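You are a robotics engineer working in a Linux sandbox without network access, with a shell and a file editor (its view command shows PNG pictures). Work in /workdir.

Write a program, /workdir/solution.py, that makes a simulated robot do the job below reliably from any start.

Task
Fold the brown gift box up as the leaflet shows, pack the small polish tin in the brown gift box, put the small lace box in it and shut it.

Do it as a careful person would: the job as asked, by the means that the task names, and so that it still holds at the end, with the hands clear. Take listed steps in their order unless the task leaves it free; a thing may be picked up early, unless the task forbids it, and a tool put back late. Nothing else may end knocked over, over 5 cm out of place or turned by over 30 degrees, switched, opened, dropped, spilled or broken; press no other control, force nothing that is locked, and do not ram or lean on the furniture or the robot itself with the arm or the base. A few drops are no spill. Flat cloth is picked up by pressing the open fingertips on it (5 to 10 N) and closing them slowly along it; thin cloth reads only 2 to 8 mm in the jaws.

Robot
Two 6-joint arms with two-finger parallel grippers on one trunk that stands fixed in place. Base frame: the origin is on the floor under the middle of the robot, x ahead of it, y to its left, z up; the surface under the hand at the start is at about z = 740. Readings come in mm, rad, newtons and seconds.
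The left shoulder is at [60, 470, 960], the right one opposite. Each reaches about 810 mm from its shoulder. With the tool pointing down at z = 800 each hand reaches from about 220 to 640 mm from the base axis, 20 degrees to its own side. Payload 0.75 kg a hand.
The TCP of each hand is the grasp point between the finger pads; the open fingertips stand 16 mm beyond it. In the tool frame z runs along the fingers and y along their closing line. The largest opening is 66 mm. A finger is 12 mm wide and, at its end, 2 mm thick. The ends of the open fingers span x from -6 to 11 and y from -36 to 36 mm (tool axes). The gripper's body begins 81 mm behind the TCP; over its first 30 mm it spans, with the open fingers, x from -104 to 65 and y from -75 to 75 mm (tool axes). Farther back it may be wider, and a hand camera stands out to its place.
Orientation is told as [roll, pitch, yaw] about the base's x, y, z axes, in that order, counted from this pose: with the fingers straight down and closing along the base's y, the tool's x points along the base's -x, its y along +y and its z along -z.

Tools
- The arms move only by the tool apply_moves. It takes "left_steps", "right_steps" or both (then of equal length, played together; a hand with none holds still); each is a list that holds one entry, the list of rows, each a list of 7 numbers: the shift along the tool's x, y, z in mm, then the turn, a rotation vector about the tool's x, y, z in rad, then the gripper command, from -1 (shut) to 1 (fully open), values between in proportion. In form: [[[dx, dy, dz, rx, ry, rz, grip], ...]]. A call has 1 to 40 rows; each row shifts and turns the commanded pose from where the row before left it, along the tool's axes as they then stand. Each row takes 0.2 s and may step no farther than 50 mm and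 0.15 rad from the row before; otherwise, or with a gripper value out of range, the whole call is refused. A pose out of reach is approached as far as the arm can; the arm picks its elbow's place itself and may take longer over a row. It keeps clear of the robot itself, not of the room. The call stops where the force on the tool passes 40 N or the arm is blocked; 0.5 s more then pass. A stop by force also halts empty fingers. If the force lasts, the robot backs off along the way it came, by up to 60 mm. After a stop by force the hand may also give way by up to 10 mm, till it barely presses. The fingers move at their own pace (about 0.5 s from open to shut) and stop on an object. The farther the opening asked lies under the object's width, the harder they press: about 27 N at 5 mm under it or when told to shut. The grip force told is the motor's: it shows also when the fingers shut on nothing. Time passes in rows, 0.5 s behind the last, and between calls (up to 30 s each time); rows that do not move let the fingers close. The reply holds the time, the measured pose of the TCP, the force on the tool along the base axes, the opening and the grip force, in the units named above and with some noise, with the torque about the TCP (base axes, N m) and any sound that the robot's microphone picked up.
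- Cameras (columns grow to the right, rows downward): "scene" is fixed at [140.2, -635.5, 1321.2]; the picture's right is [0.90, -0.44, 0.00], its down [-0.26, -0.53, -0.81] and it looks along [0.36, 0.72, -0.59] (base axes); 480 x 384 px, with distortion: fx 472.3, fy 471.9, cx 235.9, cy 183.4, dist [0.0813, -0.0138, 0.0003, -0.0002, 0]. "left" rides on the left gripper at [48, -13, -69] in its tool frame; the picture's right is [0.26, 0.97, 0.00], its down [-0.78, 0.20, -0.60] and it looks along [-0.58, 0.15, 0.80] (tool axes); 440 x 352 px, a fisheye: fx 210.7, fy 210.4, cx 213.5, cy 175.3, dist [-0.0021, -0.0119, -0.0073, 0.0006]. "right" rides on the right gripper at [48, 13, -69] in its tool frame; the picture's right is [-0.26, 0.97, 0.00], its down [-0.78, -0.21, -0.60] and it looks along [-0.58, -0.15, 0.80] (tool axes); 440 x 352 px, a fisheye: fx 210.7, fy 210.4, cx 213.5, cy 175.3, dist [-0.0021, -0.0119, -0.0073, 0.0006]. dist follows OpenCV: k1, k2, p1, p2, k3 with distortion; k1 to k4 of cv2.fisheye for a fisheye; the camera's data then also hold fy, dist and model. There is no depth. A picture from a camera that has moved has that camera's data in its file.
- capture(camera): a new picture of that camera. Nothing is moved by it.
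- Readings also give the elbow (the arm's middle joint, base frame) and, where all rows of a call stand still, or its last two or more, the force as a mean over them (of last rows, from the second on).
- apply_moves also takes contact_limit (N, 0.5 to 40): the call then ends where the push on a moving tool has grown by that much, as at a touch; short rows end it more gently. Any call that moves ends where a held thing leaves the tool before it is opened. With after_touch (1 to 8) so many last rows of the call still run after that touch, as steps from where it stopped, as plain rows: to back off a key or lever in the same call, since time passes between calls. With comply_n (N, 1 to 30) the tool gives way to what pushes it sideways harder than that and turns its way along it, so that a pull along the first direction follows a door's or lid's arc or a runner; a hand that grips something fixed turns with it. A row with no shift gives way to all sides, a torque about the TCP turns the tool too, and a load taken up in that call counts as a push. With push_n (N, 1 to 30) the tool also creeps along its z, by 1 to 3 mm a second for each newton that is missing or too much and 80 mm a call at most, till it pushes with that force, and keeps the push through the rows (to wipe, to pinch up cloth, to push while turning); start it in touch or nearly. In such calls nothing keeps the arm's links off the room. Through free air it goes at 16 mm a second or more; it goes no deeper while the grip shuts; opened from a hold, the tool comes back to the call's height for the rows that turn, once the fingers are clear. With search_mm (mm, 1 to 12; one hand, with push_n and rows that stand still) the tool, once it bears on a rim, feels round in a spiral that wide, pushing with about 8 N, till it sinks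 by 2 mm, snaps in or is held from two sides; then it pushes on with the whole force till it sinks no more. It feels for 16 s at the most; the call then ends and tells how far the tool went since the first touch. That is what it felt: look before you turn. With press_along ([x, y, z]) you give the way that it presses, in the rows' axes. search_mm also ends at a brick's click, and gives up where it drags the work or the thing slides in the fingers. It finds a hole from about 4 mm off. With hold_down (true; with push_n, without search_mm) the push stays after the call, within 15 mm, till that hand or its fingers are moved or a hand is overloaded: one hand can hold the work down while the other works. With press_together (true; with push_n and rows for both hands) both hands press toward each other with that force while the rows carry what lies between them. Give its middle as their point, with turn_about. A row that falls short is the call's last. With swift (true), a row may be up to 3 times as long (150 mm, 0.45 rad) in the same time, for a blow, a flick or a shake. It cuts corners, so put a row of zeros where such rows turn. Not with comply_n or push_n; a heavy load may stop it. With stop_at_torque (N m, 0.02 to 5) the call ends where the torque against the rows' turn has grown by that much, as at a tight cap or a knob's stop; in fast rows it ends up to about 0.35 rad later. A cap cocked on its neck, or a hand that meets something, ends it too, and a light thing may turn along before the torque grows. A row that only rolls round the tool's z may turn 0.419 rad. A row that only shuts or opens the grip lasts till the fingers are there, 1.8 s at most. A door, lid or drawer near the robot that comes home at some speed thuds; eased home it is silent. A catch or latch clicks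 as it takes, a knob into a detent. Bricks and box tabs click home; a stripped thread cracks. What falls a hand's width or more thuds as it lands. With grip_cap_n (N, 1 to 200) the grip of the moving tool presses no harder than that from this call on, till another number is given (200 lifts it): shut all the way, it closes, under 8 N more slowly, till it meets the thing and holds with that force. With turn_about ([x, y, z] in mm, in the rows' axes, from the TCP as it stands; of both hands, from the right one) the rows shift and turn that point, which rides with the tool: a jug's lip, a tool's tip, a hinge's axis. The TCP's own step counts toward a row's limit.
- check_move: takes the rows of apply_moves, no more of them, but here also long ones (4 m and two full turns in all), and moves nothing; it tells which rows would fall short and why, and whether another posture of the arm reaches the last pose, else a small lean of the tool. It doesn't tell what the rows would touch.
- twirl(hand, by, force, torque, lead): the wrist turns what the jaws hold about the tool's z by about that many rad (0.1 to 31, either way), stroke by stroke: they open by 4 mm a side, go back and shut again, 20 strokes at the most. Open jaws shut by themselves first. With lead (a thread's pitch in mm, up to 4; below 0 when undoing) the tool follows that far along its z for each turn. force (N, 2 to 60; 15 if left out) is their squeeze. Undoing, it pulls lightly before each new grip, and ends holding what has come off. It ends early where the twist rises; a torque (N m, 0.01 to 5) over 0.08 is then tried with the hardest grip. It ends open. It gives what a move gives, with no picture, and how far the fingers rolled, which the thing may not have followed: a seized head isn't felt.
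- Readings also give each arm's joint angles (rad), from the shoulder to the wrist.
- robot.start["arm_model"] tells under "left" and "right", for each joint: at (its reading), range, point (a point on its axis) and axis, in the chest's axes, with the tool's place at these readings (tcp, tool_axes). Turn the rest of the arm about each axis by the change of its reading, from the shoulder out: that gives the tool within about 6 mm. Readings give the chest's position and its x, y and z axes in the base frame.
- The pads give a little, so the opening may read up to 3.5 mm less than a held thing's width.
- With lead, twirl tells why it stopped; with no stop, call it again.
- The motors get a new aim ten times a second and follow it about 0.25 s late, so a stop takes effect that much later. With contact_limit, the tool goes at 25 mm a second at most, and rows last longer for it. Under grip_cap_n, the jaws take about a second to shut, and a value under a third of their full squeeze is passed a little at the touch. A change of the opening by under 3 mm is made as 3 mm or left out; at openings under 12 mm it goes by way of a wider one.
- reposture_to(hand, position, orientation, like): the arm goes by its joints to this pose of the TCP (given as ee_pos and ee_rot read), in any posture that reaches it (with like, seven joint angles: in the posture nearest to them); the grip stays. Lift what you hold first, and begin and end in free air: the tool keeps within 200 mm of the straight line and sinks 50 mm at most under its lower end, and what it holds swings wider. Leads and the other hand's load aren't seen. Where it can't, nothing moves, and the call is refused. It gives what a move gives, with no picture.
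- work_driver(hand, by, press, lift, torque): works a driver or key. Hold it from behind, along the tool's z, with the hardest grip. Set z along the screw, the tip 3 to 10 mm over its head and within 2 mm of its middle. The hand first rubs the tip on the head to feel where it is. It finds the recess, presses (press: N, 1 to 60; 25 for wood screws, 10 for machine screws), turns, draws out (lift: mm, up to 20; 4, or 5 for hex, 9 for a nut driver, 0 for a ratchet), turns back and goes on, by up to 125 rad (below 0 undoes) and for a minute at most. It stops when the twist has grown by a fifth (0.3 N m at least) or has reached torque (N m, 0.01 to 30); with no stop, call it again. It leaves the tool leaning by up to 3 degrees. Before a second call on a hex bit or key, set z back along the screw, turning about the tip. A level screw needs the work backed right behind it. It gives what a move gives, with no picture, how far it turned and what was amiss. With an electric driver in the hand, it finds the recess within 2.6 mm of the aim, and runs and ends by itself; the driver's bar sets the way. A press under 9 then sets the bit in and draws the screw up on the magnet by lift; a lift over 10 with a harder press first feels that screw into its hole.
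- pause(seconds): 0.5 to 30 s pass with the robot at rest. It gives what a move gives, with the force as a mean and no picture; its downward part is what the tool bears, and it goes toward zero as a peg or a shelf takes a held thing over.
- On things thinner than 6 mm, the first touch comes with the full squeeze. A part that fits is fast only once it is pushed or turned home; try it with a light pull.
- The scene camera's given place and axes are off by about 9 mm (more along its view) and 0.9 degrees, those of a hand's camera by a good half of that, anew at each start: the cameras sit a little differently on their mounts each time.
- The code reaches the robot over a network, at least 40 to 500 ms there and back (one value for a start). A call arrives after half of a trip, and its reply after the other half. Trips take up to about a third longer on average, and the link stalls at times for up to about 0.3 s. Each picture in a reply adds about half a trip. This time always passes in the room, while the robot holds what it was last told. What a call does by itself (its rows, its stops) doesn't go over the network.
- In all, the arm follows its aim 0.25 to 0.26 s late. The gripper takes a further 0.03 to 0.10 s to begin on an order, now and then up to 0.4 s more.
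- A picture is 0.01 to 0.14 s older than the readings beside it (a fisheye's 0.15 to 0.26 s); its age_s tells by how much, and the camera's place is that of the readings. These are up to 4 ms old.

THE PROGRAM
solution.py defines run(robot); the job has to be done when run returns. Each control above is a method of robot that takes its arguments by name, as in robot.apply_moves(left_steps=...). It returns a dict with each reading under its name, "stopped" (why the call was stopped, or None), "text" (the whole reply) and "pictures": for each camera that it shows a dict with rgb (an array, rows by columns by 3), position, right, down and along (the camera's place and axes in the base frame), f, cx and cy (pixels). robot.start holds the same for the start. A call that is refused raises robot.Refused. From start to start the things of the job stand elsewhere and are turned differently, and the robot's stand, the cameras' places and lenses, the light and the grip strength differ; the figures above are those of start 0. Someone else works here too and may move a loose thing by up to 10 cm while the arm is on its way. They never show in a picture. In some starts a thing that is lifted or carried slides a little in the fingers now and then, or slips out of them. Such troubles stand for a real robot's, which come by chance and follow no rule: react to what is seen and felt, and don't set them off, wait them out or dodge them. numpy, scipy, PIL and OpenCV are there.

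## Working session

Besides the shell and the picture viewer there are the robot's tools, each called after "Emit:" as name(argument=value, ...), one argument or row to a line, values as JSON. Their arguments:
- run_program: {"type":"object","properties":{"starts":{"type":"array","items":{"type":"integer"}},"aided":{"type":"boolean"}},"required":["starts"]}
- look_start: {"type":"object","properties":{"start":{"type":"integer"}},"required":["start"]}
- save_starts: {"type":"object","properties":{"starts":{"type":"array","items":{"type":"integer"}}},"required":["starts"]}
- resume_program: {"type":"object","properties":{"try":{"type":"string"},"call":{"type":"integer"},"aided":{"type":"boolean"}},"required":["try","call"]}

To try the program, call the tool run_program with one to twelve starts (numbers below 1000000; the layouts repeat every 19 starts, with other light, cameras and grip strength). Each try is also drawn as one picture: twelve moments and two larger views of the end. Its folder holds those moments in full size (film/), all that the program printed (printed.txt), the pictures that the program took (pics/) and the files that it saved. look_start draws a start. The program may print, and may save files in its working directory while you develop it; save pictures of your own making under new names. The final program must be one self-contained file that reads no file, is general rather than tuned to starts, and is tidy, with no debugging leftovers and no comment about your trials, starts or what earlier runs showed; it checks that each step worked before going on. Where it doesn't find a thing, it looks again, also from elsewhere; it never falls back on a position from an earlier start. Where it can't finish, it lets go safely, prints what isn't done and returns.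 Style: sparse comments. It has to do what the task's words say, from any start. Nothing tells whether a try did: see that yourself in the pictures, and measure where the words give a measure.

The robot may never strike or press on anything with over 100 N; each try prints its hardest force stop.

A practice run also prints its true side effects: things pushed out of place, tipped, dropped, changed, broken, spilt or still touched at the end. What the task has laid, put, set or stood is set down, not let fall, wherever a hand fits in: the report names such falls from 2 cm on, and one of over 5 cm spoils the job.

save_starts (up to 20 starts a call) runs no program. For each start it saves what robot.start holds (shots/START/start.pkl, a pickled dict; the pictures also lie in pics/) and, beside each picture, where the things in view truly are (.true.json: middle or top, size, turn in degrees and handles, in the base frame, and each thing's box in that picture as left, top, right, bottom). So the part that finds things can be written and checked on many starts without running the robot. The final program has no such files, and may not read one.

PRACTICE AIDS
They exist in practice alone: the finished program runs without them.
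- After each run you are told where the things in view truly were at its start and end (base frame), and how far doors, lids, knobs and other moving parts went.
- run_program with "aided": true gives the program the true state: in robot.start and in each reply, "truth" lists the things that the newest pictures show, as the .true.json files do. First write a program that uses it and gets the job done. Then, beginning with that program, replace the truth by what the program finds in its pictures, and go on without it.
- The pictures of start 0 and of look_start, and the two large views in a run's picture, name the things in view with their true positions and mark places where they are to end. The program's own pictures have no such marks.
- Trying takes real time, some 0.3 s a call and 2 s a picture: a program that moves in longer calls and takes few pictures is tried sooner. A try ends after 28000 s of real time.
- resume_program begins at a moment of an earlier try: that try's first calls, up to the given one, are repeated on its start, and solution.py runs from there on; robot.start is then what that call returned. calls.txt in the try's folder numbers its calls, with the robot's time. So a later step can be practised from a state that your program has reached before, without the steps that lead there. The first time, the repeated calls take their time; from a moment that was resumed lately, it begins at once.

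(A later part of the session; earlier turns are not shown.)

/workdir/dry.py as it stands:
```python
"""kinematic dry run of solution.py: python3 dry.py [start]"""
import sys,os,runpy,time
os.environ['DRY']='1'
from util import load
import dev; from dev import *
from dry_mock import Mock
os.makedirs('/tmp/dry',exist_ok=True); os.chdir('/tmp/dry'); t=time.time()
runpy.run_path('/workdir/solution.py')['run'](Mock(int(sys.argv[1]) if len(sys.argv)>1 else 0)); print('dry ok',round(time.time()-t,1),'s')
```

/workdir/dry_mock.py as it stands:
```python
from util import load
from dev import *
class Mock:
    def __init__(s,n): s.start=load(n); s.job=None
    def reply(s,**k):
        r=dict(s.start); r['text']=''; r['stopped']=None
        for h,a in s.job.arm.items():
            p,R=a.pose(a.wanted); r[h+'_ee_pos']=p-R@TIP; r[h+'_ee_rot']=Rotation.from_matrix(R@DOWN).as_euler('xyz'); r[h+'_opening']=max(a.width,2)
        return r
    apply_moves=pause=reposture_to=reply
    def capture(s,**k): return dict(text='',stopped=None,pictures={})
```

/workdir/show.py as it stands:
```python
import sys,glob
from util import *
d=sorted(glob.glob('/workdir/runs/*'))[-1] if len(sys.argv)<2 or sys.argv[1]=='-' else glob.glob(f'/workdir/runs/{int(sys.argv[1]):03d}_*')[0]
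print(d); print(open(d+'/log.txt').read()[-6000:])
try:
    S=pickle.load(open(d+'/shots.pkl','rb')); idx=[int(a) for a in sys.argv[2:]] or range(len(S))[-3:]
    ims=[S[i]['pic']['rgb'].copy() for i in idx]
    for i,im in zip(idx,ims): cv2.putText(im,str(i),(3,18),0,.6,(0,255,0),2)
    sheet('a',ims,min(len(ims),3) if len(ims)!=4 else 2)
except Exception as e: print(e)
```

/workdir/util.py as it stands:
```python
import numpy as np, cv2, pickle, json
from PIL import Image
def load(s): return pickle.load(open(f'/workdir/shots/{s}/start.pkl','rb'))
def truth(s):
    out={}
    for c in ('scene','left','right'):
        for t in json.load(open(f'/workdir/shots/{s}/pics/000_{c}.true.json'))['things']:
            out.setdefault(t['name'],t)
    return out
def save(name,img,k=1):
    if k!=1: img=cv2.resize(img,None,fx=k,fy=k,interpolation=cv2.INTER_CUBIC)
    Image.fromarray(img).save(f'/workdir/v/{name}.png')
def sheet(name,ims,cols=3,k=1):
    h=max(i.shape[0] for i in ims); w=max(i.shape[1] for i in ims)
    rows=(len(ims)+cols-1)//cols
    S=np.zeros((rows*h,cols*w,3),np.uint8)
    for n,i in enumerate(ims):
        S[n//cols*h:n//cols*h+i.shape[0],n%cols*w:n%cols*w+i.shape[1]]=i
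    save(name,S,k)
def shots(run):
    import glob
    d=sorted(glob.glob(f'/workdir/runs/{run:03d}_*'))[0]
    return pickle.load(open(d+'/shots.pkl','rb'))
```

```bash
cd /workdir && python3 show.py - | cut -c1-190 | tail -60
```

```text
/workdir/runs/034_start0
201 start 8.4 None Le[-2.7 -4.3  4.5] Re[-0.   3.2 -1.9] | x=424.8 y=8.8 yaw=194.7 fw=90 wt=68 iw=112 lid=15 lf=5 rs=88 rfe=90 rbe=90 ls=88 lfe=92 lbe=80
202   Le[-2.9 -4.1  4.6] Re[-0.   3.5 -2. ] | x=424.7 y=8.7 yaw=194.8 fw=90 wt=68 iw=112 lid=15 lf=6 rs=88 rfe=90 rbe=90 ls=88 lfe=92 lbe=80
202 6 8.4 23.8 Le[-2.9 -4.1  4.6] Re[-0.   3.5 -2. ] | x=424.7 y=8.7 yaw=194.8 fw=90 wt=68 iw=112 lid=15 lf=6 rs=88 rfe=90 rbe=90 ls=88 lfe=92 lbe=80
203   Le[-3.  -4.   4.4] Re[-0.   3.6 -2.1] | x=424.6 y=8.7 yaw=194.7 fw=90 wt=68 iw=112 lid=15 lf=6 rs=88 rfe=90 rbe=90 ls=88 lfe=92 lbe=80
203 12 8.4 23.9 Le[-3.  -4.   4.4] Re[-0.   3.6 -2.1] | x=424.6 y=8.7 yaw=194.7 fw=90 wt=68 iw=112 lid=15 lf=6 rs=88 rfe=90 rbe=90 ls=88 lfe=92 lbe=80
204   Le[-2.8 -3.7  6.8] dq[ -4 -10  -5 -12  26  -4][011000] Re[ 0.   3.7 -1.4] | x=425.0 y=8.7 yaw=194.6 fw=90 wt=67 iw=112 lid=15 lf=5 rs=88 rfe=90 rbe=90 ls=88 lfe=92 lbe=80
205   Le[-2.8 -3.   8.4] dq[ -4  -9 -12 -11  34  -3][011000] Re[ 0.  4. -1.] | x=425.1 y=8.3 yaw=194.6 z=-1 rock=2 fw=90 wt=66 iw=114 bw=2 lid=15 lf=6 rs=88 rfe=90 rbe=90 ls=88 lfe=92 lbe=80
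205 cap 9.1 7.6 Le[-2.8 -3.   8.4] dq[ -4  -9 -12 -11  34  -3][011000] Re[ 0.  4. -1.] | x=425.1 y=8.3 yaw=194.6 z=-1 rock=2 fw=90 wt=66 iw=114 bw=2 lid=15 lf=6 rs=88 rfe=90 rbe=90 ls=88 lfe
206   Le[-2.8 -3.1 -3.3] Re[-0.1  4.5 -2. ] | x=425.5 y=7.7 yaw=194.5 fw=90 wt=66 iw=114 lid=16 lf=5 rs=88 rfe=90 rbe=90 ls=88 lfe=92 lbe=80
206 6 9.1 5.0 Le[-2.8 -3.1 -3.3] Re[-0.1  4.5 -2. ] | x=425.5 y=7.7 yaw=194.5 fw=90 wt=66 iw=114 lid=16 lf=5 rs=88 rfe=90 rbe=90 ls=88 lfe=92 lbe=80
207   Le[-1.  -3.4 -7.6] dq[  0  10   7 -12 -11  -3][000110] Re[-0.1  4.4 -2. ] | x=425.5 y=7.7 yaw=194.5 fw=90 wt=66 iw=114 lid=16 lf=5 rs=88 rfe=90 rbe=90 ls=88 lfe=92 lbe=80
207 12 9.1 4.8 Le[-1.  -3.4 -7.6] dq[  0  10   7 -12 -11  -3][000110] Re[-0.1  4.4 -2. ] | x=425.5 y=7.7 yaw=194.5 fw=90 wt=66 iw=114 lid=16 lf=5 rs=88 rfe=90 rbe=90 ls=88 lfe=92 lbe=80
208   Le[-0.3 -3.4 -9.4] dq[  2  12   9 -15 -14  -2][000110] Re[-0.1  4.4 -2. ] | x=425.5 y=7.7 yaw=194.5 fw=90 wt=66 iw=114 lid=16 lf=6 rs=88 rfe=90 rbe=90 ls=88 lfe=92 lbe=80
208 18 9.1 4.9 Le[-0.3 -3.4 -9.4] dq[  2  12   9 -15 -14  -2][000110] Re[-0.1  4.4 -2. ] | x=425.5 y=7.7 yaw=194.5 fw=90 wt=66 iw=114 lid=16 lf=6 rs=88 rfe=90 rbe=90 ls=88 lfe=92 lbe=80
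210   Le[ 0.7 -3.5 -4.9] Re[ 0.2  4.2 -1.3] | x=425.1 y=7.9 yaw=194.7 rock=2 fw=90 wt=66 iw=114 bw=2 lid=16 lf=6 rs=88 rfe=90 rbe=90 ls=88 lfe=92 lbe=80
211   Le[2.4 2.3 3. ] Re[ 0.5  4.3 -1.8] | x=424.7 y=7.7 yaw=194.8 fw=88 wt=57 iw=101 lid=16 lf=5 rs=88 rfe=90 rbe=90 ls=88 lfe=92 lbe=80
211 open 26.2 0.9 Le[2.4 2.3 3. ] Re[ 0.5  4.3 -1.8] | x=424.7 y=7.7 yaw=194.8 fw=88 wt=57 iw=101 lid=16 lf=5 rs=88 rfe=90 rbe=90 ls=88 lfe=92 lbe=80
212   Re[ 0.5  4.3 -2. ] | x=424.7 y=7.5 yaw=194.8 fw=52 wt=37 iw=68 lid=16 lf=6 rs=88 rfe=89 rbe=90 ls=84 lfe=92 lbe=80
212 up 25.8 0.1 Re[ 0.5  4.3 -2. ] | x=424.7 y=7.5 yaw=194.8 fw=52 wt=37 iw=68 lid=16 lf=6 rs=88 rfe=89 rbe=90 ls=84 lfe=92 lbe=80
```

```bash
cd /workdir && wc -l src/*.py dev.py dry.py dry_mock.py show.py solution.py && cat src/a_geom.py src/b_arm.py
```

```text
  151 src/a_geom.py
  116 src/b_arm.py
  148 src/c_move.py
    5 src/d_see.py
  355 src/e_fold.py
   86 dev.py
    8 dry.py
   11 dry_mock.py
   10 show.py
   17 solution.py
  907 total
"""Folds the gift box, packs the tin and the lace box, and shuts it. Lengths in mm, forces in N."""
import itertools

import cv2
import numpy as np
from scipy.ndimage import map_coordinates
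from scipy.optimize import least_squares
from scipy.spatial.transform import Rotation

rad, deg, norm = np.radians, np.degrees, np.linalg.norm
HANDS = ('left', 'right')
OTHER = {'left': 'right', 'right': 'left'}
UP = np.array([0., 0, 1])
DOWN = np.diag([-1., 1, -1])
TABLE = 740.


class Trouble(Exception):
    """A step can't be done as things stand."""


def turn(axis, angle):
    angle = np.asarray(angle, float)
    i, j = (axis + 1) % 3, (axis + 2) % 3
    R = np.zeros(angle.shape + (3, 3))
    R[..., axis, axis] = 1
    R[..., i, i] = R[..., j, j] = np.cos(angle)
    R[..., j, i] = np.sin(angle)
    R[..., i, j] = -np.sin(angle)
    return R


def from_vec(v):
    return cv2.Rodrigues(np.array(v, float))[0]


def to_vec(R):
    return Rotation.from_matrix(R).as_rotvec()


def unit(v):
    return np.asarray(v, float) / norm(v)


def wrap(a):
    return (a + np.pi) % (2 * np.pi) - np.pi


def grid(*axes):
    return np.array(list(itertools.product(*axes)), float)


def aim(azimuth, tilt, lean=0., spin=0.):
    """Tool axes for fingers tilted toward an azimuth and leaning across it, in degrees."""
    return turn(2, rad(azimuth)) @ turn(1, -rad(tilt)) @ turn(0, rad(lean)) @ DOWN @ turn(2, rad(spin))


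def block(low, high, R=np.eye(3), origin=(0, 0, 0)):
    low, high = np.array(low, float), np.array(high, float)
    return R, R @ (low + high) / 2 + origin, (high - low) / 2


def distance_to(blocks, points):
    d = np.full(points.shape[:-1], 999.)
    for R, middle, half in blocks:
        e = np.abs((points - middle) @ R) - half
        d = np.minimum(d, norm(np.maximum(e, 0), axis=-1) + np.minimum(e.max(-1), 0))
    return d


# The blank as it lies flat: front wall toward -y, lid toward +y.
CARD = 2.8
LID_CREASE = 114.4


def mirrored(half):
    return half + [(-x, y) for x, y in half[::-1]]


def make_panels():
    """name: (parent, a point of the crease, outward azimuth, outline)"""
    panels = {
        'base': (None, (0, 0), 90, mirrored([(86.6, -66.6), (86.6, 66.6)])),
        'front wall': ('base', (0, -66.6), -90, mirrored([(85, -66.6), (85, -114.7)])),
        'wall top': ('front wall', (0, -114.7), -90, mirrored([(83, -114.7), (83, -121.3)])),
        'inner wall': ('wall top', (0, -121.3), -90, mirrored([(82.5, -121.3), (80, -167.5)])),
        'back wall': ('base', (0, 66.6), 90, mirrored([(85, 66.6), (85, LID_CREASE)])),
        'lid': ('back wall', (0, LID_CREASE), 90, mirrored([(82.1, LID_CREASE), (82.1, 237.3)])),
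        'lid flap': ('lid', (0, 237.3), 90, mirrored([(77, 237.3), (66, 277)]))}
    for name, s in (('right', 1), ('left', -1)):
        def flip(points):
            return [(s * x, y) for x, y in points]
        side = name + ' side'
        panels[side] = ('base', (s * 86.6, 0), 90 - 90 * s, flip([(86.6, -63), (134.3, -63), (134.3, 63), (86.6, 63)]))
        panels[name + ' front ear'] = (side, (s * 111, -63), -90, flip(
            [(89.5, -63), (89.5, -123), (123, -123), (132.5, -105), (132.5, -63)]))
        panels[name + ' back ear'] = (side, (s * 111, 63), 90, flip(
            [(89.5, 63), (89.5, 118), (122, 118), (132.5, 99.5), (132.5, 63)]))
        panels[name + ' lid wing'] = ('lid', (s * 82.1, 189), 90 - 90 * s, flip(
            [(82.1, 119), (88, 121), (100, 129), (111, 142), (121.5, 164), (121.5, 215), (82.1, 229.5)]))
    return {k: (parent, np.array([*at, 0.]), turn(2, rad(out - 90)), np.c_[np.array(line, float), np.zeros(len(line))])
            for k, (parent, at, out, line) in panels.items()}


PANELS = make_panels()
CREASES = [k for k in PANELS if k != 'base']


def length_of(name):
    _, at, axes, line = PANELS[name]
    return ((line - at) @ axes[:, 1]).max()


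class Box:
    """Place on the table, rock about the lid's crease, and the creases' angles in degrees."""

    def __init__(self, x, y, yaw):
        self.v = dict(x=x, y=y, yaw=yaw, z=0., rock=0., roll=0., **{k: 0. for k in CREASES})

    def __getitem__(self, key):
        return self.v[key]

    def but(self, changes):
        box = Box(0, 0, 0)
        box.v = {**self.v, **changes}
        return box

    def axes(self):
        return turn(2, rad(self['yaw']))

    def at(self, point):
        """A point given in the frame of the blank lying flat, z from the table."""
        return np.asarray(point, float) @ self.axes().T + [self['x'], self['y'], TABLE]

    def frames(self):
        R = self.axes() @ turn(0, -rad(self['rock'])) @ turn(1, rad(self['roll']))
        frames = {'base': (R, self.at([0, LID_CREASE, CARD / 2 + self['z']]) - R[:, 1] * LID_CREASE)}
        for name in CREASES:
            parent, at, axes, _ = PANELS[name]
            Rp, tp = frames[parent]
            R = Rp @ axes @ turn(0, rad(self[name])) @ axes.T
            frames[name] = R, tp + Rp @ at - R @ at
        return frames

    def on(self, name, point):
        R, t = self.frames()[name]
        return np.asarray(point, float) @ R.T + t

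    def blocks(self, without=()):
        return [block(PANELS[k][3].min(0) - UP * CARD / 2, PANELS[k][3].max(0) + UP * CARD / 2, R, t)
                for k, (R, t) in self.frames().items() if k not in without]


TIP = np.array([3., 0, 16])
WIDE = 66.
UPPER, FORE, HAND = np.array([60., 0, 300]), 300., 200.
FLANGE = turn(1, -np.pi / 2) @ DOWN
STIFFNESS = np.array([130, 275, 230, 30, 37, 15.])
PLATFORM = block((-300, -700, 600), (183, 700, 843))

# Balls that cover a hand: x, y, z, radius, share of the half opening in y, and slack where it has to come close.
BALLS = np.array(
    [(x, s * y, z, r, s, slack) for s in (1, -1) for x, y, z, r, slack in (
        (3, 2, 10, 4, 22), (-2, 5, -1, 6, 12), (8, 5, -1, 6, 12), (-6, 8.5, -15, 8, 6), (10, 8.5, -15, 8, 6),
        (-10, 14, -35, 11, 0), (13, 14, -35, 11, 0), (-17, 17, -56, 12, 0), (19, 17, -56, 12, 0))]
    + [(0, y, -84, 20, 0, 0) for y in (-57, -28, 0, 28, 57)]
    + [(48, 13, -76, 16, 0, 0), (48, -13, -76, 16, 0, 0), (28, 0, -100, 20, 0, 0), (-78, 0, -100, 31, 0, 0),
       (-45, 0, -108, 22, 0, 0), (0, 0, -122, 38, 0, 0), (0, 0, -165, 32, 0, 0), (0, 0, -200, 36, 0, 0)], float)
FOREARM = np.array([.2, .4, .6])
RADII = np.r_[BALLS[:, 3], 32 + 0 * FOREARM]
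SLACK = np.r_[BALLS[:, 5], 0 * FOREARM]


class Arm:
    """One arm's kinematics, and commands that make up for its soft, sticking joints."""

    def __init__(self, start, hand):
        self.hand = hand
        model = start['arm_model'][hand]
        self.shoulder = np.array(model['point'][1]) + [0, 0, round(start['chest position'][2], -1)]
        self.limits = np.delete(np.array(model['range']), 2, 0)
        self.offset = np.zeros(6)
        self.lag = np.array([[-2.5, 5.5, 0, -3, -3, -2], [2.5, 47.5, 11, 2, 5, 2]]) / 1000
        self.sense = np.zeros(6, int)
        self.read(start)
        self.width = WIDE
        self.settle()

    def read(self, reply):
        R = Rotation.from_euler('xyz', reply[self.hand + '_ee_rot']).as_matrix() @ DOWN
        self.q = self.solve(reply[self.hand + '_ee_pos'] + R @ TIP, R)[0]
        self.opening = reply[self.hand + '_opening']

    def settle(self):
        """The command is the measured pose again, as after a stop."""
        self.wanted, self.sent, self.force = self.q.copy(), self.pose(self.q), np.zeros(3)

    def links(self, q):
        waist = turn(2, -q[0])
        elbow = self.shoulder + waist @ turn(1, q[1]) @ UPPER
        fore = waist @ turn(1, q[1] + q[2] - np.pi / 2)
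        wrist = elbow + FORE * fore[:, 0]
        rolled = fore @ turn(0, -q[3])
        R = rolled @ turn(1, q[4]) @ turn(0, -q[5]) @ FLANGE
        axes = np.array([-UP, waist[:, 1], waist[:, 1], -fore[:, 0], rolled[:, 1], -R[:, 2]])
        return wrist + R @ (TIP + HAND * UP), R, axes, np.array([self.shoulder] * 2 + [elbow] + [wrist] * 3)

    def pose(self, q):
        return self.links(q)[:2]

    def tip(self):
        return self.pose(self.q + self.offset)

    def goal(self):
        return self.pose(self.wanted + self.offset)

    def solve(self, p, R):
        """Joint angles for the middle of the fingertips, the reach to spare, the elbow and the wrist."""
        wrist = p - R @ (TIP + HAND * UP)
        d = wrist - self.shoulder
        r, z, upper = np.hypot(d[..., 0], d[..., 1]), d[..., 2], norm(UPPER)
        span = np.hypot(r, z)
        a = np.arctan2(r, z) - np.arccos(np.clip((upper ** 2 + span ** 2 - FORE ** 2) / (2 * upper * span), -1, 1))
        b = np.arctan2(r - upper * np.sin(a), z - upper * np.cos(a))
        heading = np.arctan2(d[..., 1], d[..., 0])
        M = np.swapaxes(turn(2, heading) @ turn(1, b - np.pi / 2), -1, -2) @ R @ FLANGE.T
        lift = a - np.arctan2(UPPER[0], UPPER[2])
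        q = np.stack([-heading, lift, b - lift, -np.arctan2(M[..., 1, 0], -M[..., 2, 0]),
                      np.arccos(np.clip(M[..., 0, 0], -1, 1)), -np.arctan2(M[..., 0, 1], M[..., 0, 2])], -1)
        room = np.minimum(q - self.offset - self.limits[:, 0], self.limits[:, 1] - q + self.offset).min(-1)
        spare = np.minimum(np.minimum(600 - span, (room - .03) * 300), (q[..., 4] - .3) * 300)
        elbow = self.shoulder + upper * np.stack([np.sin(a) * np.cos(heading), np.sin(a) * np.sin(heading), np.cos(a)], -1)
        return q, spare, elbow, wrist

    def balls(self, p, R, width):
        local = BALLS[:, :3] - TIP + np.asarray(width, float)[..., None, None] / 2 * BALLS[:, 4:5] * [0, 1, 0]
        _, _, elbow, wrist = self.solve(p, R)
        fore = wrist[..., None, :] + (elbow - wrist)[..., None, :] * FOREARM[:, None]
        return np.concatenate([p[..., None, :] + local @ np.swapaxes(R, -1, -2), fore], -2)

    def trailing(self, q):
        p, R, axes, at = self.links(q)
        masses = ((.8, (at[1] + at[2]) / 2), (.9, (at[2] + at[3]) / 2), (.9, p - 146 * R[:, 2]))
        load = sum(m * axes[1] @ np.cross(c - at[1], -9.81e-3 * UP) for m, c in masses)
        lag = self.lag[self.sense, np.arange(6)]
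        lag[1] += (load - 8.7) * (.0015, .0043)[self.sense[1]]
        return lag

    def row(self, q, width, force):
        p, _, axes, at = self.links(q + self.offset)
        give = np.cross(axes, p - at) / 1000 / STIFFNESS[:, None]
        step = q - self.wanted + .3 * give @ (force - self.force)
        self.sense = np.where(abs(step) > 2e-4, step < 0, self.sense).astype(int)
        self.wanted, self.width, self.force = q, width, force
        command = np.clip(q - self.trailing(q) + give @ force, self.limits[:, 0] + .004, self.limits[:, 1] - .004)
        (p0, R0), (p1, R1) = self.sent, self.pose(command)
        shift, spin = R0.T @ (p1 - R1 @ TIP - p0) + TIP, to_vec(R0.T @ R1)
        share = min(1, 48 / (norm(shift) + 1e-9), .145 / (norm(spin) + 1e-9))
        R1 = R0 @ from_vec(spin * share)
        self.sent = p0 + R0 @ (shift * share - TIP) + R1 @ TIP, R1
        return [*map(float, shift * share), *map(float, spin * share), float(np.clip(2 * width / WIDE - 1, -1, 1))]

    def learn(self):
        error = self.wanted - self.q
        short = (error < 0) == self.sense
        self.lag[self.sense, np.arange(6)] -= np.clip(error, -.02, .02) * np.where(short, .8, .7)
        return np.where(short | (abs(error) < .0015), self.wanted, self.q)
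```

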